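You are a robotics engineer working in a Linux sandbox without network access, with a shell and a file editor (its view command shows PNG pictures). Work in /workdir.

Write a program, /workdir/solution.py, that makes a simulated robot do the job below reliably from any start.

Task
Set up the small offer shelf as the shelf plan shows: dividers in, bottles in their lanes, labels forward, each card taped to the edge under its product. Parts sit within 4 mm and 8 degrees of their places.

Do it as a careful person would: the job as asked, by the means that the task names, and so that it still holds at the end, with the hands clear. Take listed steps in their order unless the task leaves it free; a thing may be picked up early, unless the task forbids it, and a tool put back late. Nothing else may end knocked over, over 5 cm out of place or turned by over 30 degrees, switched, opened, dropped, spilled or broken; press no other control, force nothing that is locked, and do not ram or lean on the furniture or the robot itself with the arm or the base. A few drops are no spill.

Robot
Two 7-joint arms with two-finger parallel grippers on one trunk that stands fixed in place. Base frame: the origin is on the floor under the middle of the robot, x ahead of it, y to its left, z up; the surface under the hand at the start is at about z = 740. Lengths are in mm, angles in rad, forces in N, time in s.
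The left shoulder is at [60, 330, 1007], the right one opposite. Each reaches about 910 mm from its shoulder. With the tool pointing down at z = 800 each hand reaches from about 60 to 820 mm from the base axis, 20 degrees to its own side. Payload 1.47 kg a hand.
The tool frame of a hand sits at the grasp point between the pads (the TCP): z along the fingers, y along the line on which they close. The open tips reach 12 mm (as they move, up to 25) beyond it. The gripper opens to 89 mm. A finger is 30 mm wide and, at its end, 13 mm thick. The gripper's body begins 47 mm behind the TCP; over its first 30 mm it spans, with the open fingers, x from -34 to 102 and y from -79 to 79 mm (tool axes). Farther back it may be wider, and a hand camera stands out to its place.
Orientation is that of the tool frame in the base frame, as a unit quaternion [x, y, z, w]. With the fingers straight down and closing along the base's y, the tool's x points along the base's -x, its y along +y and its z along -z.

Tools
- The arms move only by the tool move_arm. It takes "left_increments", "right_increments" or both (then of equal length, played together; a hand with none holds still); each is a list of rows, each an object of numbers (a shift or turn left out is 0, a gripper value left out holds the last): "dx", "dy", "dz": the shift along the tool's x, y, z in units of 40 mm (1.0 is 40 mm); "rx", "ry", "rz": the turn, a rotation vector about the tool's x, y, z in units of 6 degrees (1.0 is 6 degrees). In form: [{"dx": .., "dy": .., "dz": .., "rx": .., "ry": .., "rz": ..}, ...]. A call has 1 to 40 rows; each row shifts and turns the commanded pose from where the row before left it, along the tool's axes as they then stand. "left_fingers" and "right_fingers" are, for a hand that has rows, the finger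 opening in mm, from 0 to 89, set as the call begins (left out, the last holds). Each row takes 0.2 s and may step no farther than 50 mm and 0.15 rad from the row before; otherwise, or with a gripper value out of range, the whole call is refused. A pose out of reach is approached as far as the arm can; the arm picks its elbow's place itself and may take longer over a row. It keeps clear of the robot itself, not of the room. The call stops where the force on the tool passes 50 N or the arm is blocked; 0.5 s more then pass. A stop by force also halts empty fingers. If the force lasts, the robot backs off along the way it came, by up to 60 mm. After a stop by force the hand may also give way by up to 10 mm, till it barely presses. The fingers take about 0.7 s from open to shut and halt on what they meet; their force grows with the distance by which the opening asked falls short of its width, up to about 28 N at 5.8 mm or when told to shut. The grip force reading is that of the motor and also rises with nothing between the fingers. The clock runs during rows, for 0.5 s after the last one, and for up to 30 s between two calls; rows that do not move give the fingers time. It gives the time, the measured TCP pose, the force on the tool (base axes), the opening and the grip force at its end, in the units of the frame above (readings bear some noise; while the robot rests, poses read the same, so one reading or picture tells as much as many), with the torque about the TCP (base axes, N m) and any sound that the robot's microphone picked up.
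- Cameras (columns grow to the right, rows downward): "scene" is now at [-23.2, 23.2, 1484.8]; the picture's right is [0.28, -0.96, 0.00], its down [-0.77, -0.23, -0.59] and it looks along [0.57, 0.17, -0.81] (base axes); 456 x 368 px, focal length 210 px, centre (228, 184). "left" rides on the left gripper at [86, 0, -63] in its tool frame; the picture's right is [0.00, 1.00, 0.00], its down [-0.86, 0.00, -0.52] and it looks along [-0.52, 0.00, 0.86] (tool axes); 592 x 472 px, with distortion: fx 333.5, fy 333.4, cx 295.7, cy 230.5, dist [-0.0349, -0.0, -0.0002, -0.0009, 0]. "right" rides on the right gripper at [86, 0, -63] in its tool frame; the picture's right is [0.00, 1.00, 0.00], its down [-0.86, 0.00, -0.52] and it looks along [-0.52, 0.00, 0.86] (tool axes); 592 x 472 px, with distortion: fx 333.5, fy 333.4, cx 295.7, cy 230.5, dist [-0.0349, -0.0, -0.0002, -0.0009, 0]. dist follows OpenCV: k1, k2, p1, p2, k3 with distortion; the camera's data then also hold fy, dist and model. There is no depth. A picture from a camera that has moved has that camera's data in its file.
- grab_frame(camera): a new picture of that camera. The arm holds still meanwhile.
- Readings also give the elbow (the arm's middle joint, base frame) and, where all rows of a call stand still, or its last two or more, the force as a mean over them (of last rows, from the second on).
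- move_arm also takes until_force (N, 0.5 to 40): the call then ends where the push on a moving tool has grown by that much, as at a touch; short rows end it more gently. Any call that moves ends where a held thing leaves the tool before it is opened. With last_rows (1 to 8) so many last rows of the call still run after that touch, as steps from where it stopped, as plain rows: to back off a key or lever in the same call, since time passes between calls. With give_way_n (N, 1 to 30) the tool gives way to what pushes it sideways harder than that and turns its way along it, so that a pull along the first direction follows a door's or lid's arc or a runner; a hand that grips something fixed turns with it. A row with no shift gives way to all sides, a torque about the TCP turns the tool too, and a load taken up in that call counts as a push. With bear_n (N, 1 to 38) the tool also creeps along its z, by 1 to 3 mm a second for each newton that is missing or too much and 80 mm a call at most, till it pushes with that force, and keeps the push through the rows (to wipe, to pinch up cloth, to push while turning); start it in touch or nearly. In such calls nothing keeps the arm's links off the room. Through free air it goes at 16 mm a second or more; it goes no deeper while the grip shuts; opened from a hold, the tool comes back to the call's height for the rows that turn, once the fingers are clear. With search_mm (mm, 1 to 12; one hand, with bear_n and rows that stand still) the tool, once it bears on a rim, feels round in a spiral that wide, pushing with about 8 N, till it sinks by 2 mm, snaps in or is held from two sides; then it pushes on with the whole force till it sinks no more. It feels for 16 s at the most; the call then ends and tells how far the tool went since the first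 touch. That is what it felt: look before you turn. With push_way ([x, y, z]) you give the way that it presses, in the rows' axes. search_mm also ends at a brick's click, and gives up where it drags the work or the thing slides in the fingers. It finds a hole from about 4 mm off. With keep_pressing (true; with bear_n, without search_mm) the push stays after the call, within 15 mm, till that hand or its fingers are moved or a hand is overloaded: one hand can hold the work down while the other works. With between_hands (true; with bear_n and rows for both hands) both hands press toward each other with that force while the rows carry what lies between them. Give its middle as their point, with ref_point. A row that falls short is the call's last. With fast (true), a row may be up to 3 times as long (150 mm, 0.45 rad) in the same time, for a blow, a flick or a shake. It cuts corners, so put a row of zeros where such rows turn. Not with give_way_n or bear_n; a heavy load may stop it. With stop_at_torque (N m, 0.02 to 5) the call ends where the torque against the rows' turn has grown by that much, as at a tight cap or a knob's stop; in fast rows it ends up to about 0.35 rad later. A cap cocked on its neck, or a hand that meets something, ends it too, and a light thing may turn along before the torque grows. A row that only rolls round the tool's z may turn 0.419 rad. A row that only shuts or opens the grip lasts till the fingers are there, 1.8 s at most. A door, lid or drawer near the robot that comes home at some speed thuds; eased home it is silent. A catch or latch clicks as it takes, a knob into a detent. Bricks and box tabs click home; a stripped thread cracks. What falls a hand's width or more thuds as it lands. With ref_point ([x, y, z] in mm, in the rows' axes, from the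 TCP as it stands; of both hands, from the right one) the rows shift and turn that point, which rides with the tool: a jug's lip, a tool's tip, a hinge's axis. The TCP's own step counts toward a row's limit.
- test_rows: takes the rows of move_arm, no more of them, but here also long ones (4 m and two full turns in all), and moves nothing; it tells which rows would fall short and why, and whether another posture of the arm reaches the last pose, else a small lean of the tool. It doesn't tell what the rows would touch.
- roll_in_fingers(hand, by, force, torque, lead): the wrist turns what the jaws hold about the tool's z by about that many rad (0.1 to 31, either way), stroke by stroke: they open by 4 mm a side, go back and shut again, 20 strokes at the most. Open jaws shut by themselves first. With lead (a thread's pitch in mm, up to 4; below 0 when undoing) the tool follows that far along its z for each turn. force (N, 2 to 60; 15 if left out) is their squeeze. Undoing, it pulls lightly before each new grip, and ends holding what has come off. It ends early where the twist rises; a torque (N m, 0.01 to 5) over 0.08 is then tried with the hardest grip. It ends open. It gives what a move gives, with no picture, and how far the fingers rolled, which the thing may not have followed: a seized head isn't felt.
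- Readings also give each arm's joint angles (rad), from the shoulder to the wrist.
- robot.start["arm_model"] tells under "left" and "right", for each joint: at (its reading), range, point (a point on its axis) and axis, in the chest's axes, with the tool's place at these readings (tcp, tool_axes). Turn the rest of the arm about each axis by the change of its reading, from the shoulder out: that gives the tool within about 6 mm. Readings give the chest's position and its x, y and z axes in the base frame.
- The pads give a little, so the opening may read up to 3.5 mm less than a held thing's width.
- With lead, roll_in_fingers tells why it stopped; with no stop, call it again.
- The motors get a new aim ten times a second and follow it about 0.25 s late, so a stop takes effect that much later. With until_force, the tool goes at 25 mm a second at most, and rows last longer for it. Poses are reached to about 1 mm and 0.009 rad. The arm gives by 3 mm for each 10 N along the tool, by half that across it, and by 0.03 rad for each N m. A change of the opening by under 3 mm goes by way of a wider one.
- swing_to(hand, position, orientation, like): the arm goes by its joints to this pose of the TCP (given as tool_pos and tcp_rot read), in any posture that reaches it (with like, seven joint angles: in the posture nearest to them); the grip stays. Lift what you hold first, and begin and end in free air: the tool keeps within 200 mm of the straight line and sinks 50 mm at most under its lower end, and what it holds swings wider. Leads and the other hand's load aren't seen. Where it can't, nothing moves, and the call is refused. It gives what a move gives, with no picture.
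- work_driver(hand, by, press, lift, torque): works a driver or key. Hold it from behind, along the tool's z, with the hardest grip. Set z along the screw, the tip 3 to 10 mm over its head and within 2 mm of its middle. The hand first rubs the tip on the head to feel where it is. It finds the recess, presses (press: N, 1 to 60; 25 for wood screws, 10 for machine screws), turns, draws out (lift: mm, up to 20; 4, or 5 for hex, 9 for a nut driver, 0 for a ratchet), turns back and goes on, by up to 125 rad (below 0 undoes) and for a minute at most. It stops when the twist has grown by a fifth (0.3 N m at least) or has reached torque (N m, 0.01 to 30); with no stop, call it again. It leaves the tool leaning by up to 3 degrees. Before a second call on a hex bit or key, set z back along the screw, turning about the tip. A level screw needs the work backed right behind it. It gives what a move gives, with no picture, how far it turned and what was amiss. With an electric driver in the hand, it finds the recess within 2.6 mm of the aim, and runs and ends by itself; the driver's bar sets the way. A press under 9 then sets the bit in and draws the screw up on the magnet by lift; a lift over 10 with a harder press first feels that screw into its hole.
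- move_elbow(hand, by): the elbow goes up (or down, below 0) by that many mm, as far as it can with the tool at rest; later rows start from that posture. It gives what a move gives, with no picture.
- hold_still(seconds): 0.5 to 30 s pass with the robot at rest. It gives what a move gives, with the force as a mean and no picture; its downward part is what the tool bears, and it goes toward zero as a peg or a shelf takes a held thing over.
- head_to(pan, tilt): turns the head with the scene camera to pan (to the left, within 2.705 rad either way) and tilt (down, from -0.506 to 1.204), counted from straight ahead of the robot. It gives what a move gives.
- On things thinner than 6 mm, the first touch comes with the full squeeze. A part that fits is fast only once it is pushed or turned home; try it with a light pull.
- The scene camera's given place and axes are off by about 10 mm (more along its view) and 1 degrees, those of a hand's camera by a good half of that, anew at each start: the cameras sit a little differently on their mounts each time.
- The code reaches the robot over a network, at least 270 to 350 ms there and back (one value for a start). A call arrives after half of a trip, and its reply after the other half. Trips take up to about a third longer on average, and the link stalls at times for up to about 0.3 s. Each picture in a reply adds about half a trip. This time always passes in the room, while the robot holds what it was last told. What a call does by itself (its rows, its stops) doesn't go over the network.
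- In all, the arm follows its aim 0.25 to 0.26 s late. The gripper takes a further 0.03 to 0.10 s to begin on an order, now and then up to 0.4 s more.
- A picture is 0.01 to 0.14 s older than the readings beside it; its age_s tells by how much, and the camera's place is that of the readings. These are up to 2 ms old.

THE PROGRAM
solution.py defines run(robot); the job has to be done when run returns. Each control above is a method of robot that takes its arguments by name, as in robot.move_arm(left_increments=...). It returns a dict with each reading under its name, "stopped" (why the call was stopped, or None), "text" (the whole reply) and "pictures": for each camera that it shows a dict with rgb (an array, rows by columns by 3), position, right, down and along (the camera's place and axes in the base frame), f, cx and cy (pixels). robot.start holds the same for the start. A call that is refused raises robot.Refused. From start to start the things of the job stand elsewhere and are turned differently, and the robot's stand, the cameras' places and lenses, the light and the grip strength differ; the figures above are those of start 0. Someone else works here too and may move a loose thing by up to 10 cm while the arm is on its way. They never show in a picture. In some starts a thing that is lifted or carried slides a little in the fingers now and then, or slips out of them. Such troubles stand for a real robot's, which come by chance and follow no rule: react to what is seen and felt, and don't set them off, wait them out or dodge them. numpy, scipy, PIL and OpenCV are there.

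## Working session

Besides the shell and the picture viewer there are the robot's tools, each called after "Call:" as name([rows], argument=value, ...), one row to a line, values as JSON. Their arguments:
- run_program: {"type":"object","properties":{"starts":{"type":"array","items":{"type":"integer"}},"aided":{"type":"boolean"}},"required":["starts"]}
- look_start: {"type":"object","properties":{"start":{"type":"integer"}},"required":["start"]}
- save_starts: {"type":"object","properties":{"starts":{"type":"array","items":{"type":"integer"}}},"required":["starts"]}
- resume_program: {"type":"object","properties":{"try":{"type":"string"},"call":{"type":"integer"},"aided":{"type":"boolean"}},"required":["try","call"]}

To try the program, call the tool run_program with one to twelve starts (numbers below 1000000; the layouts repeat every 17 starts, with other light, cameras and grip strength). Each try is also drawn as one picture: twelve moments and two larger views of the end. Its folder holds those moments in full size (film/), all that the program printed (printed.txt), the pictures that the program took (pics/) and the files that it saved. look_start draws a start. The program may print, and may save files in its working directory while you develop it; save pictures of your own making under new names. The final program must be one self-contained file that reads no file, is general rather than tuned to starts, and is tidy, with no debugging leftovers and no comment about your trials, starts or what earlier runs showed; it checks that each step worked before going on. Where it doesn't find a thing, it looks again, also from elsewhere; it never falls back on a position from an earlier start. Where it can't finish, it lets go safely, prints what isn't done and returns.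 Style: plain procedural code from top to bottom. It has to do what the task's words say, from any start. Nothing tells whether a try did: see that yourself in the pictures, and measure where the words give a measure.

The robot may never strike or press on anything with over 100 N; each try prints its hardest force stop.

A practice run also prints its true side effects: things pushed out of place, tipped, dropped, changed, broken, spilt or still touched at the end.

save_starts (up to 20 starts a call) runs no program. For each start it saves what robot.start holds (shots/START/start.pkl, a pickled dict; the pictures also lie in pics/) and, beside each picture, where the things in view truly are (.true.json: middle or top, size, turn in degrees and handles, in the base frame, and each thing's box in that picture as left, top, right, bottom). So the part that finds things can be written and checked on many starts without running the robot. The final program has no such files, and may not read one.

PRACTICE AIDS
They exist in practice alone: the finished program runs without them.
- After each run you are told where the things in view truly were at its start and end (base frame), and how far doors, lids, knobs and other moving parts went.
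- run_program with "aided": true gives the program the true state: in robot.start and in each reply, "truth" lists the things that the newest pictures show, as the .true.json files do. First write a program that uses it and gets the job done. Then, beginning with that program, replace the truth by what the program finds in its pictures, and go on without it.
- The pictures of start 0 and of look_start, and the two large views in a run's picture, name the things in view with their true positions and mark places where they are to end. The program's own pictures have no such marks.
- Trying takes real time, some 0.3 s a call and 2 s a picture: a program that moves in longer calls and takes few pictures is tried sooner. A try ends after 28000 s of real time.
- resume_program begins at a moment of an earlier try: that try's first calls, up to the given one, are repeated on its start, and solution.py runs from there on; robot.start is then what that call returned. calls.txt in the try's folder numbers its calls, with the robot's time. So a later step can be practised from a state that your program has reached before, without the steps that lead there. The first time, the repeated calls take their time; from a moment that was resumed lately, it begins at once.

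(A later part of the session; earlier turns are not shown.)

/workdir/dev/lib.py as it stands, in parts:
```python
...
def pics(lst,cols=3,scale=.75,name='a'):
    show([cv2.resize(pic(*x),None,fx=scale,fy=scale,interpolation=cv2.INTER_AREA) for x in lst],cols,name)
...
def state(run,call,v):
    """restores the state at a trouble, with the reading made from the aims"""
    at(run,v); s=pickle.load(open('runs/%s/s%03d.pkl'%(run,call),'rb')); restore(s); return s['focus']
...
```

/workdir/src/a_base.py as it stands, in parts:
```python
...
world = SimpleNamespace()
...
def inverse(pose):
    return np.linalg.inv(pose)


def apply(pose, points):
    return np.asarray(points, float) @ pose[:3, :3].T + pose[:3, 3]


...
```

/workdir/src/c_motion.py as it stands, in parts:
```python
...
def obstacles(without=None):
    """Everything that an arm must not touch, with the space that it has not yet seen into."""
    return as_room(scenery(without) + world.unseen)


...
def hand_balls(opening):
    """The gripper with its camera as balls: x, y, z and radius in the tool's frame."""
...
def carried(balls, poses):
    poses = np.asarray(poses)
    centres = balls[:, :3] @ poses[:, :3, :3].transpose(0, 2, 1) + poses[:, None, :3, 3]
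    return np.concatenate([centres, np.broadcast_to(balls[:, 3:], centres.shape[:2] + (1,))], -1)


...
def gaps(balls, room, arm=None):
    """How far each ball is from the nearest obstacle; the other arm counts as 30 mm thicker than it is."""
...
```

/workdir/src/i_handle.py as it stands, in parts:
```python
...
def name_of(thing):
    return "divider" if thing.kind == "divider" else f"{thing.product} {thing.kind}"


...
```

```bash
cd /workdir && grep -B22 -A4 "TROUBLE" runs/023_start22/moves.txt | cut -c1-330 | head -70
```

```text
255 move_arm t=603.0 l 13 [363.6 435.4 914.2] w 16.9 F [0.1, -0.2, 0.5] q [-0.6, -0.2, -0.0, 2.4, 0.4, 1.3, -0.1]  
256 pic v86 left ['look_from', 'look_at_face', 'view_face']
## v86 confirm toilet gel bottle 0.81 [54 95] [ 61 112] d [0.34 0.33 0.03] [ 0.03 -0.04  0.02] mid [323.7  334.12 816.02]
257 move_arm t=607.4 l 12 [295.8 414.6 932. ] w 16.9 F [0.4, -0.4, 0.6] q [-0.7, -0.8, 0.1, 2.8, 0.4, 1.2, 0.7]  
258 pic v87 left ['look_from', 'look_at_face', 'view_face']
## v87 confirm toilet gel bottle 0.85 [ 55  91 114] [ 61 111 123] d [ 0.08 -0.23 -0.03] [ 0.03 -0.02  0.27] mid [323.97 334.2  816.  ]
259 move_arm t=611.8 l 10 [257.4 442.4 895.8] w 16.9 F [-0.4, 0.6, -0.5] q [-0.9, -0.6, -0.1, 2.9, 0.5, 1.2, 0.8]  
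260 pic v88 left ['look_from', 'look_at_face', 'view_face']
## v88 confirm toilet gel bottle 0.81 [ 92 115 106] [112 124 139] d [ 0.14 -0.07  0.06] [-0.02  0.03  0.15] mid [323.99 334.38 816.06]
261 move_arm t=616.4 l 11 [267.  401.2 930.6] w 16.9 F [1.0, -0.9, -0.7] q [-1.0, -0.8, 0.3, 2.8, 0.5, 1.4, 1.8]  
262 pic v89 left ['look_from', 'look_at_face', 'view_face']
## v89 confirm toilet gel bottle 0.79 [113 107  86] [124 139 113] d [-0.   -0.26 -0.01] [-0.06  0.01  0.53] mid [324.17 334.41 816.05]
263 move_arm t=624.5 l 23 [ 379.3  557.6 1129.3] w 16.9 F [-0.5, -0.5, 0.5] q [-0.6, -0.3, 0.0, 1.8, 0.0, 1.6, -0.0]  
264 move_arm t=630.6 r 24 [322.2 319.7 957.1] w 51.2 F [0.5, -1.1, -0.5] q [0.7, 0.9, 0.8, 1.1, -0.6, 1.3, -0.0]  
265 pic v90 right ['take', 'move_thing', 'move_thing']
## v90 confirm toilet gel bottle 0.78 [107  91  85] [139 114 101] d [-0.21 -0.27 -0.09] [0.03 0.06 0.29] mid [324.5  334.32 815.96]
266 move_arm t=633.5 r 3 [322.9 324.1 938.2] w 51.2 F [-0.2, -0.5, 0.3] q [0.7, 0.9, 0.8, 1.1, -0.6, 1.2, -0.0]  
267 move_arm t=636.5 r 11 [323.4 331.4 897.3] w 51.2 F [-0.4, -1.4, 0.3] q [0.8, 0.9, 0.8, 1.1, -0.6, 1.1, -0.0]  
268 move_arm t=638.0 r 3 [324.2 332.4 896.4] w 51.2 F [0.0, 0.5, 0.1] q [0.8, 0.9, 0.8, 1.1, -0.6, 1.2, -0.0]  
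269 move_arm t=640.0 r 4 [324.2 332.4 896.5] w 26.0 F [-0.7, 0.3, -0.4] q [0.8, 0.9, 0.8, 1.1, -0.6, 1.1, -0.0]  
270 move_arm t=642.0 r 6 [324.3 332.3 924.1] w 26.0 F [0.5, -0.6, -2.4] q [0.8, 0.9, 0.8, 1.0, -0.6, 1.2, -0.0]  
271 move_arm t=645.5 r 40 [ 320.7  292.  1093.1] w 0.0 F [0.4, -1.5, -0.4] q [0.6, 0.6, 0.9, 1.2, -0.5, 1.2, -0.0] stopped in row 12 (right hand): the held thing left the tool; the commanded pose is now the measured one ['heard: thud, thud', 'stopped in row 12 (right hand): the held thing left the tool; the commanded pose is now
## TROUBLE a move was stopped: stopped in row 12 (right hand): the held thing left the tool; the commanded pose is now the measured one
272 move_arm t=647.3 r 3 [ 319.2  292.6 1091.7] w 38.9 F [0.1, 0.3, 0.8] q [0.6, 0.6, 0.9, 1.2, -0.5, 1.2, -0.0]  
273 move_arm t=649.5 r 7 [ 314.1  273.3 1147.6] w 38.9 F [0.2, 0.9, 1.0] q [0.6, 0.5, 0.9, 1.1, -0.4, 1.4, -0.0]  
274 move_arm t=651.0 r 3 [ 314.2  273.3 1147.4] w 38.9 F [0.8, -0.5, 0.2] q [0.6, 0.5, 0.9, 1.1, -0.4, 1.4, -0.0]  
275 move_arm t=656.2 r 22 [ 378.8 -559.1 1127.5] w 38.9 F [-0.5, -0.1, 0.3] q [-0.6, -0.3, -0.1, 1.9, -0.0, 1.6, -0.0]  
--
## v151 review floor wash card 0.00 [0 0 0] [0 0 0] d [0. 0. 0.] [ 0. -0. -0.] mid [ 267.54 -122.56  777.69]
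## v151 review surface cleaner card 0.00 [0 0 0] [0 0 0] d [ 0. -0.  0.] [ 0. -0.  0.] mid [268.16 101.01 777.95]
## v151 review bath cleaner card 0.00 [0 0 0] [0 0 0] d [-0. -0.  0.] [-0. -0.  0.] mid [ 266.98 -234.34  777.87]
## v151 review toilet gel card 0.00 [0 0 0] [0 0 0] d [0. 0. 0.] [-0. -0. -0.] mid [267.68 -10.63 777.98]
## locate v151 toilet gel bottle None False
## MOVE bath cleaner bottle [-144.06  315.79 -104.25] -> [121. -54.   0.]
432 move_arm t=1084.7 r 8 [ 379.6 -559.1 1130. ] w 38.9 F [0.1, 0.0, 0.0] q [-1.2, -0.3, 0.5, 1.8, 0.1, 1.6, -0.1]  
433 swing_to t=1086.4 r 0 [ 379.6 -559.3 1129.7] w 38.9 F [-0.1, -0.8, 0.2] q [-0.7, -0.3, 0.0, 1.9, 0.0, 1.6, -0.0]  
434 move_arm t=1089.5 l 11 [346.9 349.3 910.2] w 39.6 F [0.4, -1.1, 0.2] q [-0.2, -0.3, -0.2, 2.5, 0.4, 1.3, -0.4]  
435 pic v152 left ['look_from', 'look_at_face', 'view_face']
## v152 confirm bath cleaner bottle 0.67 [55 87] [ 67 136] d [-0.14 -0.32 -0.  ] [-0.    0.05  0.46] mid [275.66 257.17 815.98]
436 move_arm t=1095.1 l 11 [ 379.7  560.4 1130.3] w 39.6 F [0.0, -0.4, -0.2] q [-0.4, -0.3, -0.2, 1.8, -0.1, 1.6, 0.0]  
437 move_arm t=1102.7 r 32 [276.5 258.2 957.5] w 50.7 F [0.9, 0.1, -0.3] q [0.7, 0.7, 0.7, 1.3, -0.4, 1.3, -1.6]  
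438 pic v153 right ['take', 'move_thing', 'move_thing']
## v153 confirm bath cleaner bottle 0.81 [ 61 100 135] [ 67 140 147] d [-0.49 -0.62  0.24] [-0.01  0.07  2.86] mid [275.95 257.83 816.22]
439 move_arm t=1105.7 r 3 [276.4 258.8 940. ] w 50.7 F [-0.4, 0.5, 0.3] q [0.7, 0.7, 0.7, 1.3, -0.5, 1.3, -1.6]  
440 move_arm t=1107.1 r 3 [276.4 257.1 938. ] w 50.7 F [0.6, 0.2, -0.2] q [0.7, 0.7, 0.7, 1.3, -0.5, 1.3, -1.6]  
441 move_arm t=1110.1 r 11 [276.  258.5 897.9] w 50.7 F [0.3, -0.9, -0.1] q [0.7, 0.7, 0.8, 1.4, -0.5, 1.2, -1.6]  
442 move_arm t=1111.6 r 3 [275.7 257.8 896.1] w 50.7 F [0.2, 0.0, -0.6] q [0.7, 0.7, 0.8, 1.4, -0.5, 1.2, -1.6]  
443 move_arm t=1113.6 r 4 [275.7 257.7 896. ] w 25.6 F [-0.7, -0.5, -0.3] q [0.7, 0.7, 0.8, 1.4, -0.5, 1.2, -1.6]  
444 move_arm t=1115.6 r 6 [276.2 257.  924.4] w 25.6 F [-0.3, 0.0, -2.5] q [0.7, 0.7, 0.8, 1.4, -0.5, 1.3, -1.6]  
445 move_arm t=1119.5 r 40 [ 307.5  181.3 1083.9] w 0.0 F [1.1, -0.5, 1.5] q [0.6, 0.4, 0.8, 1.3, -0.3, 1.6, -1.4] stopped in row 14 (right hand): the held thing left the tool; the commanded pose is now the measured one ['heard: thud', 'stopped in row 14 (right hand): the held thing left the tool; the commanded pose is now the m
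## TROUBLE a move was stopped: stopped in row 14 (right hand): the held thing left the tool; the commanded pose is now the measured one
446 move_arm t=1121.3 r 3 [ 306.6  182.4 1082.5] w 38.9 F [-0.1, -1.0, -0.1] q [0.6, 0.4, 0.8, 1.3, -0.3, 1.6, -1.4]  
447 move_arm t=1123.8 r 8 [ 306.4  182.1 1141.7] w 38.9 F [-0.1, -0.1, 0.1] q [0.7, 0.5, 0.7, 1.0, -0.3, 1.8, -1.4]  
448 move_arm t=1125.2 r 3 [ 306.4  182.  1141.8] w 38.9 F [-0.9, 0.1, 0.3] q [0.7, 0.5, 0.7, 1.0, -0.3, 1.8, -1.4]  
449 move_arm t=1131.9 r 29 [ 382.1 -557.4 1130.4] w 38.9 F [-0.6, -0.5, 0.5] q [-0.5, -0.3, -0.1, 1.8, -0.0, 1.6, 0.0]  
```

View /workdir/runs/023_start22/film.png

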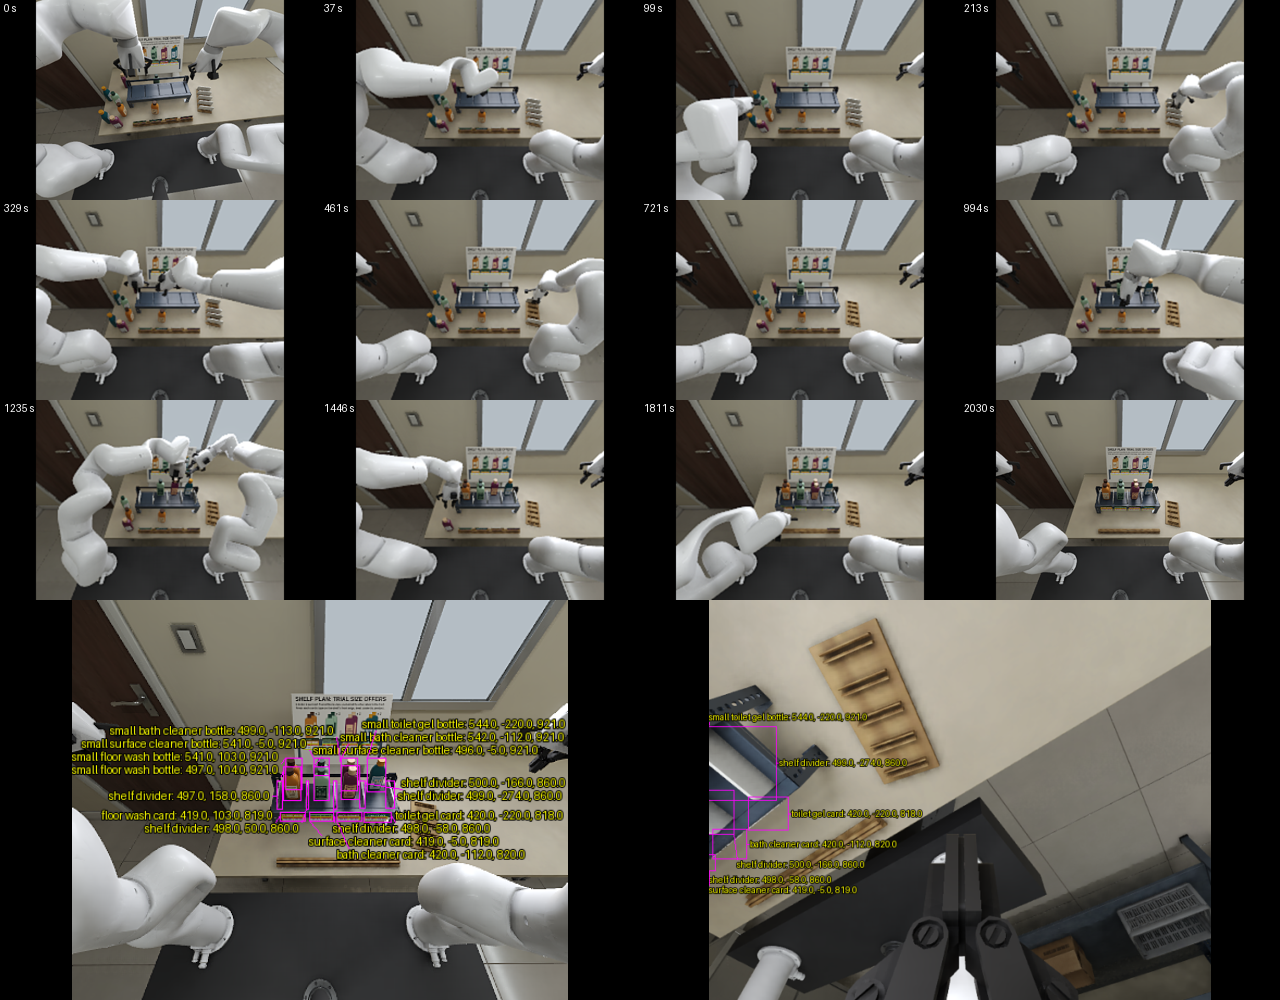

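```bash
cd /workdir && grep -v "review" runs/023_start25/moves.txt | awk '/MOVE toilet gel card/{f=1} f' | cut -c1-250 | head -90
```

```text
## MOVE toilet gel card [-35.55  -3.61 -34.52] -> [  -0.8 -162.     6.8]
518 move_arm t=1279.7 l 23 [ 379.1  557.8 1128.1] w 0.0 F [-0.2, -0.1, 0.0] q [-0.1, -0.3, -0.4, 1.9, -0.1, 1.6, 0.1]  
519 move_arm t=1287.0 r 32 [ 422.  -135.4  896.2] w 39.1 F [1.1, 0.5, 0.3] q [0.7, -0.3, -0.2, 2.7, 0.2, 0.3, -2.4]  
520 pic v157 right ['look_from', 'look_at_face', 'view_face']
## v157 confirm toilet gel card 0.73 [67 64 93] [101 101  96] d [ 3.29 -0.29  0.16] [0.01 1.9  0.06] mid [ 489.01 -113.56  777.94]
521 move_arm t=1293.5 r 16 [ 485.  -128.   888.3] w 24.5 F [0.9, -0.6, -0.2] q [0.5, 0.1, -0.0, 2.2, -0.0, 0.9, -1.0]  
522 pic v158 right ['take', 'move_thing', 'move_thing']
## v158 confirm toilet gel card 0.79 [67 91 59] [101  96  66] d [-0.3  -0.17  0.37] [ 0.01  0.47 -0.27] mid [ 488.42 -113.64  778.31]
523 move_arm t=1297.1 r 5 [ 486.  -129.2  839.6] w 24.5 F [-0.1, -0.2, 0.3] q [0.5, 0.2, -0.0, 2.2, 0.0, 0.7, -1.0]  
524 move_arm t=1298.5 r 3 [ 486.4 -128.6  842.7] w 24.5 F [-0.2, 0.0, 0.7] q [0.5, 0.2, -0.0, 2.2, 0.0, 0.7, -1.0]  
525 move_arm t=1300.3 r 5 [ 485.6 -129.2  828.8] w 24.5 F [-0.8, -0.7, 0.9] q [0.5, 0.2, -0.0, 2.2, 0.0, 0.7, -1.0] stopped in row 5 (right hand): the force on the tool changed by as much as was asked; the commanded pose now lies on the row's line, a
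## TROUBLE a move was stopped: stopped in row 5 (right hand): the force on the tool changed by as much as was asked; the commanded pose now lies on the row's line, as far along as the tool got
526 move_arm t=1302.7 r 8 [ 486.4 -129.2  889.2] w 24.5 F [0.2, 0.1, 0.8] q [0.5, 0.1, -0.0, 2.2, 0.0, 0.9, -1.0]  
527 move_arm t=1305.4 r 9 [ 486.1 -128.5 1006.2] w 24.5 F [-0.6, -0.2, 0.2] q [0.5, -0.0, -0.0, 2.0, -0.0, 1.2, -1.0]  
528 move_arm t=1308.7 r 12 [ 377.2 -153.   992.1] w 24.5 F [-0.4, -0.8, 1.4] q [0.6, -0.8, -0.3, 2.9, 0.3, 0.5, -1.8]  
529 pic v159 right ['look_from', 'look', 'look_round']
530 move_arm t=1312.5 r 12 [ 499.   -70.9 1062.5] w 24.5 F [0.2, 0.2, 0.1] q [0.5, -0.0, -0.1, 1.8, 0.2, 1.2, -0.9]  
531 pic v160 right ['look_from', 'look', 'look_round']
532 move_arm t=1316.7 r 14 [ 473.5 -215.6 1047.7] w 24.5 F [-0.1, 0.8, -0.3] q [0.4, -0.5, -0.2, 2.5, 0.6, 0.7, -0.6]  
533 pic v161 right ['look_from', 'look', 'look_round']
## locate v161 toilet gel card 0.81 0.67 ([488.5, -113.4, 777.9], 1)
## MOVE floor wash card [ -50.32 -114.74  -34.46] -> [ -0.8 162.    6.8]
534 move_arm t=1332.3 r 23 [ 410.7 -218.4  899.9] w 24.5 F [0.5, -0.2, -0.4] q [0.5, -0.5, -0.2, 2.8, -0.3, 0.5, -2.0]  
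535 pic v162 right ['look_from', 'look_at_face', 'view_face']
## v162 confirm floor wash card 0.81 [98 61 58] [99 67 92] d [ 0.33 -0.24 -0.19] [ 0.01 -1.18  0.03] mid [ 472.92 -224.44  777.58]
536 move_arm t=1338.0 r 14 [ 466.3 -223.2  888.8] w 24.5 F [-1.3, -0.1, 0.5] q [0.4, -0.1, -0.2, 2.4, -0.1, 0.8, -1.1]  
537 pic v163 right ['take', 'move_thing', 'move_thing']
## v163 confirm floor wash card 0.75 [32 89 55] [69 91 64] d [ 3.46 -0.09 -0.31] [-0.    4.12 -0.05] mid [ 474.07 -224.69  777.42]
538 move_arm t=1341.3 r 5 [ 476.  -225.3  840.9] w 24.5 F [0.5, 0.4, 0.9] q [0.4, 0.1, -0.2, 2.4, 0.0, 0.7, -1.2]  
539 move_arm t=1343.0 r 5 [ 475.6 -225.3  829.4] w 24.5 F [-0.6, 0.3, 0.3] q [0.4, 0.1, -0.2, 2.4, 0.0, 0.7, -1.2] stopped in row 5 (right hand): the force on the tool changed by as much as was asked; the commanded pose now lies on the row's line, as
## TROUBLE a move was stopped: stopped in row 5 (right hand): the force on the tool changed by as much as was asked; the commanded pose now lies on the row's line, as far along as the tool got
540 move_arm t=1345.2 r 7 [ 476.6 -224.9  889.5] w 24.5 F [-0.6, 0.3, 0.3] q [0.4, -0.0, -0.2, 2.3, -0.0, 0.9, -1.2]  
541 move_arm t=1347.8 r 9 [ 476.4 -226.5 1009.4] w 24.5 F [-0.9, 0.4, -0.2] q [0.4, -0.2, -0.1, 2.1, -0.0, 1.2, -1.2]  
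542 move_arm t=1351.1 r 12 [ 363.1 -265.5  994.9] w 24.5 F [-0.4, 0.3, -0.1] q [0.4, -1.0, -0.5, 2.9, 0.1, 0.8, -2.0]  
543 pic v164 right ['look_from', 'look', 'look_round']
544 move_arm t=1354.9 r 12 [ 484.5 -181.8 1063. ] w 24.5 F [0.3, -0.3, 1.1] q [0.4, -0.2, -0.2, 2.0, 0.2, 1.2, -1.1]  
545 pic v165 right ['look_from', 'look', 'look_round']
546 move_arm t=1359.1 r 14 [ 461.4 -325.1 1045.8] w 24.5 F [0.3, 0.6, -0.9] q [0.2, -0.6, -0.4, 2.5, 0.5, 0.9, -0.8]  
547 pic v166 right ['look_from', 'look', 'look_round']
## locate v166 floor wash card 0.62 0.39 ([473.2, -224.4, 777.9], 1)
## MOVE bath cleaner card [ -65.8  -225.65  -34.24] -> [ -0.8 -54.    6.8]
548 move_arm t=1377.9 r 23 [ 395.8 -327.3  899.9] w 24.5 F [-0.2, -1.0, -0.3] q [0.4, -0.6, -0.5, 2.9, -0.3, 0.6, -2.3]  
549 pic v167 right ['look_from', 'look_at_face', 'view_face']
## v167 confirm bath cleaner card 0.91 [96 62 87] [99 66 93] d [ 0.19 -0.22 -0.14] [ 0.01 -0.32 -0.05] mid [ 456.91 -335.26  777.81]
550 move_arm t=1388.9 r 38 [ 451.7 -334.5  888.9] w 24.5 F [0.1, 0.7, 0.6] q [-0.3, -0.2, 0.3, 2.5, 0.1, 0.8, 1.6]  
551 pic v168 right ['take', 'move_thing', 'move_thing']
## v168 confirm bath cleaner card 0.91 [61 88 62] [66 91 64] d [ 0.35  0.02 -0.12] [ 0.    0.62 -0.08] mid [ 456.92 -335.24  777.69]
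552 move_arm t=1392.4 r 5 [ 453.6 -334.7  840.5] w 24.5 F [-0.4, 0.3, -0.1] q [-0.3, -0.1, 0.3, 2.5, 0.0, 0.6, 1.7]  
553 move_arm t=1393.8 r 3 [ 454.7 -335.5  841.7] w 24.5 F [-0.3, -0.3, -0.4] q [-0.3, -0.1, 0.3, 2.5, 0.0, 0.7, 1.7]  
554 move_arm t=1395.2 r 3 [ 454.5 -335.5  841.7] w 24.5 F [-0.6, 0.5, -0.4] q [-0.3, -0.1, 0.3, 2.5, 0.0, 0.6, 1.7]  
555 move_arm t=1397.0 r 5 [ 454.6 -334.4  828.5] w 24.5 F [0.2, -0.8, -0.5] q [-0.3, -0.0, 0.3, 2.5, 0.0, 0.6, 1.7]  
556 move_arm t=1398.5 r 3 [ 455.6 -336.   830.5] w 24.5 F [0.1, 0.0, 0.0] q [-0.3, -0.0, 0.3, 2.5, 0.0, 0.6, 1.7]  
557 move_arm t=1399.9 r 3 [ 454.7 -334.9  829.1] w 24.5 F [0.2, -0.6, 0.5] q [-0.3, -0.0, 0.3, 2.5, 0.0, 0.6, 1.7]  
558 move_arm t=1401.5 r 3 [ 454.7 -334.9  829.1] w 0.5 F [-0.3, 1.2, 0.7] q [-0.3, -0.0, 0.3, 2.5, 0.0, 0.6, 1.7]  
559 move_arm t=1403.5 r 6 [ 455.  -335.1  857. ] w 0.5 F [0.1, 0.4, -0.1] q [-0.3, -0.1, 0.3, 2.5, 0.0, 0.7, 1.7]  
560 move_arm t=1408.2 r 19 [ 508.  -162.4  956. ] w 0.5 F [0.0, 0.0, -0.8] q [-0.1, 0.0, 0.5, 2.0, -0.0, 1.1, 2.0]  
561 move_arm t=1422.3 l 38 [ 372.8 -102.3  969.1] w 0.0 F [-0.5, 1.1, 0.3] q [0.9, -0.1, 0.1, 2.4, -0.6, 0.3, -1.8]  
562 pic v169 left ['look_from', 'look_at_face', 'set_down']
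563 pic v170 right ['watch', 'set_down', 'deliver']
564 pic v171 left ['watch', 'set_down', 'deliver']
## v171 load bath cleaner card 0.89 [57 66] [57 71] d [0.13 0.8  0.52] [-0.01  0.12 -0.28] mid [ 508.22 -161.99  904.87]
565 move_arm t=1427.2 r 11 [ 514.  -165.   884.6] w 0.5 F [0.3, -0.6, -0.1] q [-0.1, 0.2, 0.5, 2.1, -0.1, 0.9, 2.0]  
566 move_arm t=1428.6 r 3 [ 514.1 -163.   884.6] w 0.5 F [1.1, -0.4, 0.1] q [-0.1, 0.2, 0.5, 2.1, -0.1, 0.9, 2.0]  
567 move_arm t=1430.0 r 3 [ 514.  -162.9  883.7] w 0.5 F [0.1, 0.7, -0.5] q [-0.1, 0.2, 0.5, 2.1, -0.1, 0.9, 2.0]  
568 pic v172 right ['watch', 'stick_card', 'set_down']
569 pic v173 left ['watch', 'stick_card', 'set_down']
## v173 load bath cleaner card 0.90 [ 55 110] [ 57 117] d [0.17 0.05 0.13] [-0.06  0.02  0.08] mid [ 514.5  -162.18  832.9 ]
570 move_arm t=1432.9 r 4 [ 513.4 -163.   874.2] w 0.5 F [-0.3, -0.2, 0.0] q [-0.1, 0.2, 0.5, 2.1, -0.1, 0.9, 2.0]  
571 move_arm t=1434.3 r 3 [ 513.3 -164.5  874.4] w 0.5 F [-0.4, -0.2, -0.3] q [-0.1, 0.2, 0.5, 2.1, -0.1, 0.9, 2.0]  
572 move_arm t=1435.7 r 3 [ 513.4 -164.4  873.3] w 0.5 F [0.2, -0.6, -0.3] q [-0.1, 0.2, 0.5, 2.1, -0.1, 0.8, 2.0]  
573 pic v174 right ['watch', 'stick_card', 'set_down']
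574 pic v175 left ['watch', 'stick_card', 'set_down']
## v175 load bath cleaner card 0.91 [ 54 111] [ 56 115] d [0.15 0.48 0.  ] [-0.21 -0.07 -0.05] mid [ 513.88 -163.11  822.51]
575 move_arm t=1438.4 r 3 [ 514.8 -164.1  870.2] w 0.5 F [0.5, -0.5, -0.1] q [-0.1, 0.2, 0.5, 2.1, -0.1, 0.8, 2.0]  
576 move_arm t=1441.1 r 14 [ 519.6 -164.3  871.1] w 0.5 F [-1.0, 1.0, 0.0] q [-0.1, 0.2, 0.5, 2.1, -0.1, 0.9, 2.0] stopped in row 9 (right hand): the force on the tool changed by as much as was asked; the commanded pose now lies on the row's line, as
577 move_arm t=1443.1 r 6 [ 519.8 -164.3  871.1] w 0.5 F [-4.7, -1.2, 2.2] q [-0.1, 0.2, 0.5, 2.1, -0.1, 0.9, 2.0]  
## press [-4.7, -1.2, 2.2] -0.02
578 move_arm t=1444.7 r 4 [ 519.7 -164.2  871.1] w 0.5 F [-3.3, -2.7, 0.6] q [-0.1, 0.2, 0.5, 2.1, -0.1, 0.9, 2.0]  
579 move_arm t=1446.1 r 2 [ 520.5 -163.2  870.2] w 12.8 F [-0.4, -0.7, 0.4] q [-0.1, 0.2, 0.5, 2.1, -0.1, 0.8, 2.0]  
580 move_arm t=1448.3 r 7 [ 520.5 -163.9  930.2] w 12.8 F [-0.1, -0.3, -0.5] q [-0.1, 0.1, 0.5, 2.0, -0.1, 1.0, 2.0]  
581 move_arm t=1449.8 r 2 [ 520.6 -163.9  930. ] w 0.0 F [0.0, -0.3, -0.8] q [-0.1, 0.1, 0.5, 2.0, -0.1, 1.0, 2.0]  
582 pic v176 right ['watch', 'set_down', 'deliver']
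583 pic v177 left ['watch', 'set_down', 'deliver']
## v177 confirm bath cleaner card 0.86 [ 29 120] [ 38 126] d [ 0.18  0.04 -0.24] [-0.3  -0.69 -0.76] mid [ 520.38 -163.11  820.07]
584 move_arm t=1469.3 l 38 [ 377.5  553.8 1127.4] w 0.0 F [-0.6, -0.3, -0.2] q [-0.2, -0.3, -0.4, 1.9, -0.1, 1.6, 0.1]  
585 move_arm t=1476.7 r 32 [ 472.6 -162.5  904.2] w 0.0 F [0.7, 0.5, -0.8] q [0.1, -0.2, 0.3, 2.5, -0.2, 0.5, -1.0]  
586 move_arm t=1478.9 r 7 [ 489.8 -162.7  848.9] w 0.0 F [-0.2, 0.4, 0.3] q [0.1, 0.0, 0.3, 2.5, -0.4, 0.4, -0.8]  
587 move_arm t=1481.7 r 19 [ 501.9 -162.9  848.1] w 0.0 F [-1.7, -0.2, 0.2] q [0.0, 0.1, 0.3, 2.4, -0.4, 0.4, -0.8] stopped in row 10 (right hand): the force on the tool changed by as much as was asked; the commanded pose now lies on the row's line, 
588 move_arm t=1483.1 r 3 [ 491.  -162.7  848.9] w 0.0 F [-0.1, 0.7, -0.1] q [0.1, 0.0, 0.3, 2.5, -0.4, 0.4, -0.8]  
589 move_arm t=1484.9 r 5 [ 490.5 -133.9  848. ] w 0.0 F [0.2, -1.2, -0.1] q [0.1, 0.1, 0.4, 2.4, -0.4, 0.4, -0.7]  
```

```bash
cd /workdir && grep -v "review" runs/023_start28/moves.txt | grep -B12 -A3 TROUBLE | cut -c1-250 | head -90
```

```text
## locate v16 divider 0.90 1.00 ([636.0, -300.8, 775.5], 0)
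## locate v16 divider 0.89 0.98 ([552.7, -245.6, 775.5], 0)
## locate v16 divider 0.83 0.99 ([594.5, -273.1, 775.5], 0)
## locate v16 divider 0.87 0.91 ([469.6, -190.1, 775.6], 0)
## MOVE divider [  48.48 -282.46  -41.28] -> [ 78. 216.  43.]
45 move_arm t=201.6 r 36 [ 380.3 -558.3 1130.1] w 88.6 F [0.2, 0.0, -0.1] q [-0.6, -0.3, -0.0, 1.8, -0.0, 1.6, -0.0]  
46 move_arm t=211.9 l 34 [ 459.5 -196.7  848.1] w 28.9 F [0.6, 1.2, -0.3] q [0.8, 0.9, 0.4, 1.1, -0.5, 1.3, -1.0]  
47 pic v17 left ['take', 'move_thing', 'move_thing']
## v17 confirm divider 0.86 [65] [66] d [0.07 0.46 0.02] [-0.01  0.13 -0.04] mid [ 469.32 -190.44  775.62]
48 move_arm t=214.1 l 3 [ 460.5 -196.   832.1] w 28.9 F [-0.3, -1.0, -0.2] q [0.8, 0.9, 0.4, 1.1, -0.5, 1.3, -1.0]  
49 move_arm t=215.6 l 3 [ 464.6 -197.9  836.3] w 28.9 F [-0.2, -0.2, -0.7] q [0.8, 0.9, 0.4, 1.1, -0.5, 1.3, -1.0]  
50 move_arm t=218.9 l 12 [ 466.6 -190.3  795.5] w 28.9 F [0.1, 1.4, 0.5] q [0.8, 1.0, 0.4, 1.1, -0.5, 1.2, -1.0] stopped in row 11 (left hand): the force on the tool changed by as much as was asked; the commanded pose now lies on the row's line, as f
## TROUBLE a move was stopped: stopped in row 11 (left hand): the force on the tool changed by as much as was asked; the commanded pose now lies on the row's line, as far along as the tool got
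51 move_arm t=221.3 l 8 [ 460.5 -199.4  854.5] w 28.9 F [0.3, -0.1, -0.4] q [0.8, 0.9, 0.4, 1.1, -0.5, 1.3, -1.0]  
52 move_arm t=223.9 l 9 [ 460.2 -198.8  974.7] w 28.9 F [-0.3, 0.5, -0.4] q [0.9, 0.9, 0.4, 0.7, -0.4, 1.7, -1.1]  
53 move_arm t=230.1 l 26 [ 377.8  557.5 1132.6] w 28.9 F [-0.8, 0.3, -0.6] q [-0.2, -0.3, -0.3, 1.8, -0.1, 1.6, 0.1]  
--
160 move_arm t=461.4 r 7 [500.7 -16.  938.4] w 16.7 F [-0.2, -0.1, -0.5] q [-0.1, 0.4, 0.8, 1.8, -0.3, 1.1, 0.8]  
161 pic v51 right ['watch', 'set_down', 'deliver']
162 pic v52 left ['watch', 'set_down', 'deliver']
## v52 confirm divider 0.81 [68 81] [ 70 103] d [-0.18  0.37  0.03] [0.07 0.25 0.21] mid [498.94 -15.77 859.9 ]
## MOVE divider [  48.17 -282.95  -41.44] -> [  78. -216.   43.]
163 move_arm t=467.0 r 17 [ 379.1 -561.1 1128. ] w 16.7 F [-0.7, 0.1, 0.3] q [-0.7, -0.3, 0.1, 1.9, 0.0, 1.6, -0.1]  
164 move_arm t=471.5 l 16 [ 461.  -201.6  848.8] w 29.0 F [0.6, 0.0, 0.2] q [0.6, 1.0, 0.8, 1.0, -0.8, 1.4, 2.3]  
165 pic v53 left ['take', 'move_thing', 'move_thing']
## v53 confirm divider 0.69 [80] [106] d [-0.46 -0.64  0.01] [ 0.   -0.   -0.12] mid [ 468.59 -190.86  775.45]
166 move_arm t=473.7 l 3 [ 462.3 -198.4  831.9] w 29.0 F [0.4, -0.2, 0.3] q [0.6, 1.0, 0.8, 1.1, -0.8, 1.4, 2.3]  
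167 move_arm t=475.2 l 3 [ 464.1 -199.3  836.3] w 29.0 F [0.3, -0.3, -0.5] q [0.6, 1.0, 0.8, 1.1, -0.8, 1.4, 2.3]  
168 move_arm t=478.4 l 12 [ 467.7 -192.6  795. ] w 29.0 F [-0.6, 0.3, 1.0] q [0.6, 1.1, 0.8, 1.1, -0.8, 1.3, 2.3] stopped in row 12 (left hand): the force on the tool changed by as much as was asked; the commanded pose now lies on the row's line, as 
## TROUBLE a move was stopped: stopped in row 12 (left hand): the force on the tool changed by as much as was asked; the commanded pose now lies on the row's line, as far along as the tool got
169 move_arm t=480.8 l 8 [ 462.3 -202.4  853.4] w 29.0 F [-0.1, 0.2, 0.4] q [0.6, 1.0, 0.8, 1.0, -0.8, 1.4, 2.3]  
170 move_arm t=483.5 l 9 [ 461.6 -202.1  974.2] w 29.0 F [0.4, 0.5, 0.2] q [0.8, 1.0, 0.7, 0.6, -0.7, 1.8, 2.1]  
171 move_arm t=488.9 l 22 [ 379.5  558.9 1131.4] w 29.0 F [-0.3, -1.2, -0.5] q [-0.6, -0.3, -0.0, 1.8, -0.0, 1.6, -0.0]  
--
181 move_arm t=518.1 r 3 [ 455.3 -211.3  832.9] w 29.0 F [-1.1, 0.7, -0.6] q [-0.3, -0.1, 0.5, 2.6, 1.2, 0.4, 1.3]  
182 move_arm t=521.2 r 11 [ 464.2 -195.3  795.6] w 29.0 F [-0.2, 1.1, -0.1] q [-0.2, 0.1, 0.5, 2.6, 1.4, 0.3, 1.2]  
183 move_arm t=522.6 r 3 [ 466.3 -194.2  798. ] w 29.0 F [0.2, -0.1, 0.3] q [-0.2, 0.1, 0.5, 2.6, 1.3, 0.3, 1.2]  
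184 move_arm t=524.5 r 3 [ 466.4 -194.2  797.9] w 4.8 F [-0.1, -0.2, 0.7] q [-0.2, 0.1, 0.5, 2.6, 1.3, 0.3, 1.2]  
185 move_arm t=526.9 r 8 [ 463.4 -197.6  836. ] w 4.8 F [-1.8, -7.2, -12.2] q [-0.2, -0.1, 0.5, 2.6, 1.1, 0.4, 1.5]  
186 move_arm t=534.8 r 35 [ 503.5 -124.3  939.6] w 4.8 F [0.5, -0.1, 0.0] q [-0.2, 0.6, 0.7, 1.4, -0.1, 1.7, 0.5]  
187 move_arm t=538.9 l 16 [ 450.2   28.9 1006.3] w 29.0 F [0.2, -0.5, -0.6] q [-0.3, -0.4, 0.8, 2.4, 1.1, 0.6, 1.2]  
188 pic v58 left ['look_from', 'look_at_face', 'set_down']
189 swing_to t=541.5 l 0 [ 450.    28.9 1005.8] w 29.0 F [-0.1, -0.5, 0.2] q [0.7, -0.3, -0.1, 2.5, 0.6, 0.3, 1.5]  
190 pic v59 right ['watch', 'set_down', 'deliver']
191 pic v60 left ['watch', 'set_down', 'deliver']
## v60 load divider 0.76 [ 13 123] [ 26 144] d [ -0.19 -10.16  -1.31] [38.14  0.12  0.05] mid [ 503.9  -124.15  921.81]
## TROUBLE the divider has slid too far in the fingers
192 move_arm t=546.7 r 6 [ 503.1 -124.2  964.1] w 4.8 F [0.0, 0.7, -0.4] q [-0.1, 0.6, 0.7, 1.4, -0.1, 1.8, 0.5]  
193 move_arm t=550.8 l 16 [ 381.3  559.  1130.8] w 29.0 F [0.8, 0.3, 0.3] q [0.3, -0.4, -0.7, 1.8, -0.3, 1.6, 0.2]  
194 swing_to t=553.0 l 0 [ 381.1  559.1 1130.9] w 29.0 F [0.3, -0.1, 0.5] q [-0.6, -0.3, 0.0, 1.8, -0.0, 1.6, -0.0]  
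## TROUBLE no place is found for the divider
195 move_arm t=557.2 r 40 [ 503.7 -124.   904.9] w 4.8 F [0.1, -0.3, 0.2] q [-0.1, 0.6, 0.7, 1.5, -0.1, 1.6, 0.5] stopped in row 17 (right hand): the force on the tool changed by as much as was asked; the commanded pose now lies on the row's line, as
196 move_arm t=558.6 r 2 [ 503.7 -124.4  904.7] w 16.7 F [0.8, -0.2, 0.3] q [-0.1, 0.6, 0.7, 1.5, -0.1, 1.6, 0.5]  
197 move_arm t=560.9 r 7 [ 532.8 -123.3  956. ] w 16.7 F [-1.2, 0.2, 0.9] q [-0.1, 0.7, 0.6, 1.2, -0.1, 1.8, 0.5]  
```

```bash
cd /workdir && export OMP_NUM_THREADS=1 OPENBLAS_NUM_THREADS=1 && python3 -c "
exec(open('dev/lib.py').read())
pics([('023_start28',i) for i in (17,18,19,53,55,57)],3,1.0)
"
```

```text
(no output)
```

View /workdir/pics/a.png

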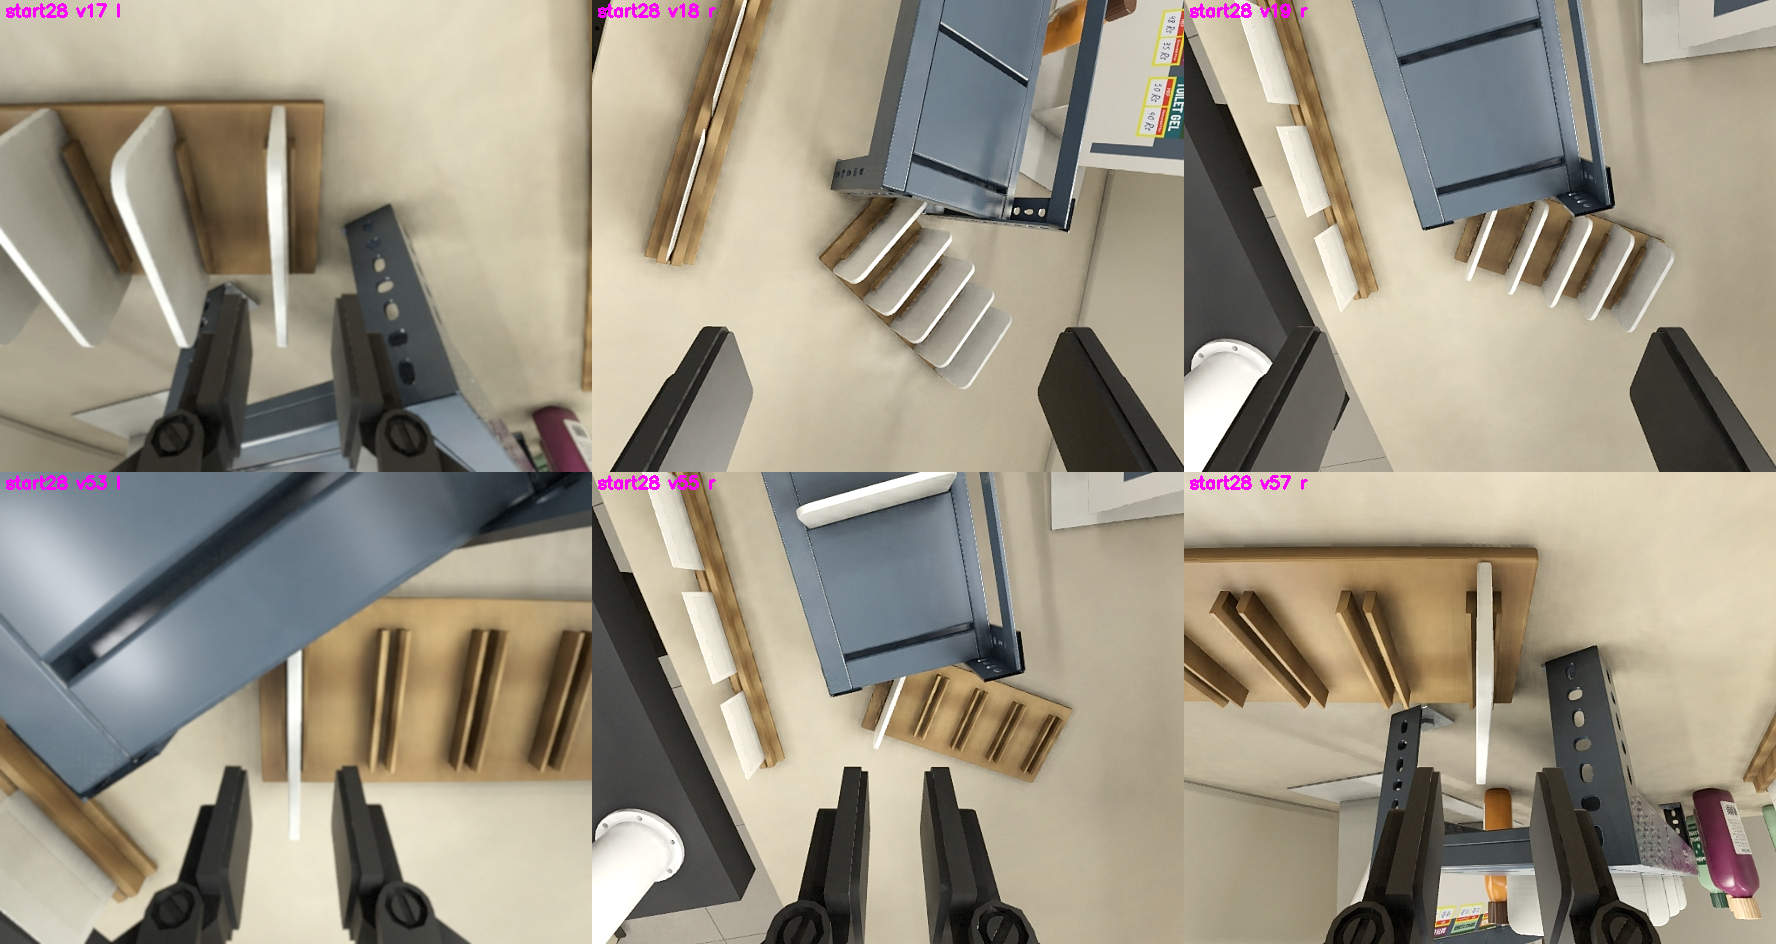

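```bash
cd /workdir && export OMP_NUM_THREADS=1 OPENBLAS_NUM_THREADS=1 && cat > dev/t_gap.py <<'E'
exec(open('dev/lib.py').read())
def why(run,call,v,hand):
    t=state(run,call,v); tool=world.aim[hand]
    b=hand_balls(world.opening[hand]); c=carried(b,[tool])[0]
    print(run,call,name_of(t),'tool in shelf',apply(inverse(world.shelf),tool[:3,3]),'z axis',(world.shelf[:3,:3].T@tool[:3,2]).round(2).tolist(),'y axis',(world.shelf[:3,:3].T@tool[:3,1]).round(2).tolist(),'opening',world.opening[hand])
    g=gaps(c,obstacles(t))
    for i in np.argsort(g)[:4]: print('   ball',b[i],'gap %.1f'%g[i],'at',apply(inverse(world.shelf),c[i,:3]))
    print('   thing in shelf',apply(inverse(world.shelf)@t.pose,[(0,-50,0),(0,50,0)]).tolist(), 'tool in thing', apply(inverse(t.pose),tool[:3,3]))
why('023_start28',50,17,'left'); why('023_start28',168,53,'left')
why('023_start25',525,158,'right'); why('023_start25',539,163,'right')
pics([('023_start25',i) for i in (157,158,160,162,163,165)],3,1.0)
E
python3 dev/t_gap.py; cat dev/t_hand.py | head -50
```

```text
023_start28 50 divider tool in shelf [  45.4 -282.7  -48.9] z axis [0.09, 0.15, -0.98] y axis [-0.83, 0.56, 0.01] opening 29.0
   ball [  9. -21.  18.   7.] gap 7.0 at [  59.6 -298.9  -68.4]
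   ball [ 9. 21. 18.  7.] gap 7.4 at [  24.7 -275.6  -68. ]
   ball [ -9. -21.  18.   7.] gap 10.2 at [  69.5 -284.2  -65.2]
   ball [-9. 21. 18.  7.] gap 10.6 at [  34.6 -260.9  -64.8]
   thing in shelf [[75.7711485866104, -241.12088936284005, -41.26038331593468], [20.555399227042564, -324.494872246817, -41.25953260887008]] tool in thing [ 2.4  1.4 -7.6]
023_start28 168 divider tool in shelf [  46.5 -285.   -49.4] z axis [0.1, 0.16, -0.98] y axis [0.83, -0.55, -0.01] opening 29.0
   ball [-9. 21. 18.  7.] gap 6.5 at [  60.8 -301.2  -68.8]
   ball [ -9. -21.  18.   7.] gap 6.8 at [  25.8 -277.9  -68.6]
   ball [ 94.   0. -81.  23.] gap 9.0 at [  90.  -220.6   47.4]
   ball [ 9. 21. 18.  7.] gap 9.8 at [  70.6 -286.4  -65.6]
   thing in shelf [[19.76083906300835, -324.8738094317286, -41.42997079626106], [75.09594916073479, -241.5789981909227, -41.4266797469562]] tool in thing [ 0.2 -1.9 -7.9]
023_start25 525 toilet gel card tool in shelf [-35.3 -20.  -15.3] z axis [0.01, -0.0, -1.0] y axis [0.99, -0.14, 0.01] opening 23.9
   ball [  0.   30.9 -36.   15. ] gap 6.4 at [ -4.9 -24.4  20.8]
   ball [ 12.  40. -57.  12.] gap 8.1 at [  5.6 -13.8  41.9]
   ball [ 9.  18.4 18.   7. ] gap 8.7 at [-15.7 -13.8 -33.2]
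   ball [ 9.  18.4  6.   7. ] gap 8.8 at [-15.8 -13.8 -21.2]
   thing in shelf [[-39.63709693642881, -53.98368246730725, -33.853272991723145], [-25.703730602094364, 45.040864750148884, -33.83453877082246]] tool in thing [ -0.4 -15.8  18.5]
023_start25 539 floor wash card tool in shelf [ -45.4 -116.1  -14.7] z axis [-0.01, -0.0, -1.0] y axis [0.99, -0.13, -0.01] opening 23.9
   ball [  0.   30.9 -36.   15. ] gap 10.4 at [ -14.4 -120.2   20.9]
   ball [ 12.  40. -57.  12.] gap 14.6 at [  -3.6 -109.5   41.8]
   ball [ 9.  18.4 -7.   7. ] gap 18.9 at [ -25.9 -109.6   -7.9]
   ball [ 9.  18.4  6.   7. ] gap 19.0 at [ -26.  -109.7  -20.9]
   thing in shelf [[-53.297043316242494, -165.12331522601235, -34.73318488350311], [-39.88160808385679, -66.02727073253624, -34.72523047171057]] tool in thing [ 1.  -0.4 20. ]
exec(open('/workdir/dev/lib.py').read())
ims=[]
for i in eval(sys.argv[1]):
    v=at('022_start0',i)[0]; o=OTHER[v.camera]; P=pose_of(o); e=unit(apply(inverse(P),v.eye)-(0,0,-90))
    r=unit(np.cross(e,(0,0,1)))
    Z,U=np.meshgrid(np.arange(-290,40,.8),np.arange(-135,135,.8),indexing='ij'); Q=U[...,None]*r; Q[...,2]=Z
    im=np.ascontiguousarray(sample(v.rgb,project(v,apply(P,Q))))
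    for u in range(-120,121,40): cv2.line(im,(int((u+135)/.8),0),(int((u+135)/.8),412),(0,0,255) if u==0 else (90,90,200),1) if len(sys.argv)<3 else 0
    for z in range(-280,1,40): cv2.line(im,(0,int((z+290)/.8)),(340,int((z+290)/.8)),(90,90,200),1) if len(sys.argv)<3 else 0
    if len(sys.argv)>2:
        eye=apply(inverse(P),v.eye); n=np.cross(r,(0,0,1)); m=np.zeros(im.shape[:2],np.uint8)
        for b in hand_balls(world.reading[o+'_width']):
            k=(eye@n)/((eye-b[:3])@n); q=eye+(b[:3]-eye)*k; cv2.circle(m,(int((q@r+135)/.8),int((q[2]+290)/.8)),int(b[3]*k/.8),1,-1)
        im[cv2.morphologyEx(m,cv2.MORPH_GRADIENT,np.ones((2,2),np.uint8))>0]=(255,0,0)
    cv2.putText(im,'%s w%d right=%s'%(o[0],world.reading[o+'_width'],r[:2].round(1)),(3,405),0,.5,(255,0,255),2); ims.append(im)
show(ims,4,gamma=.6)
```

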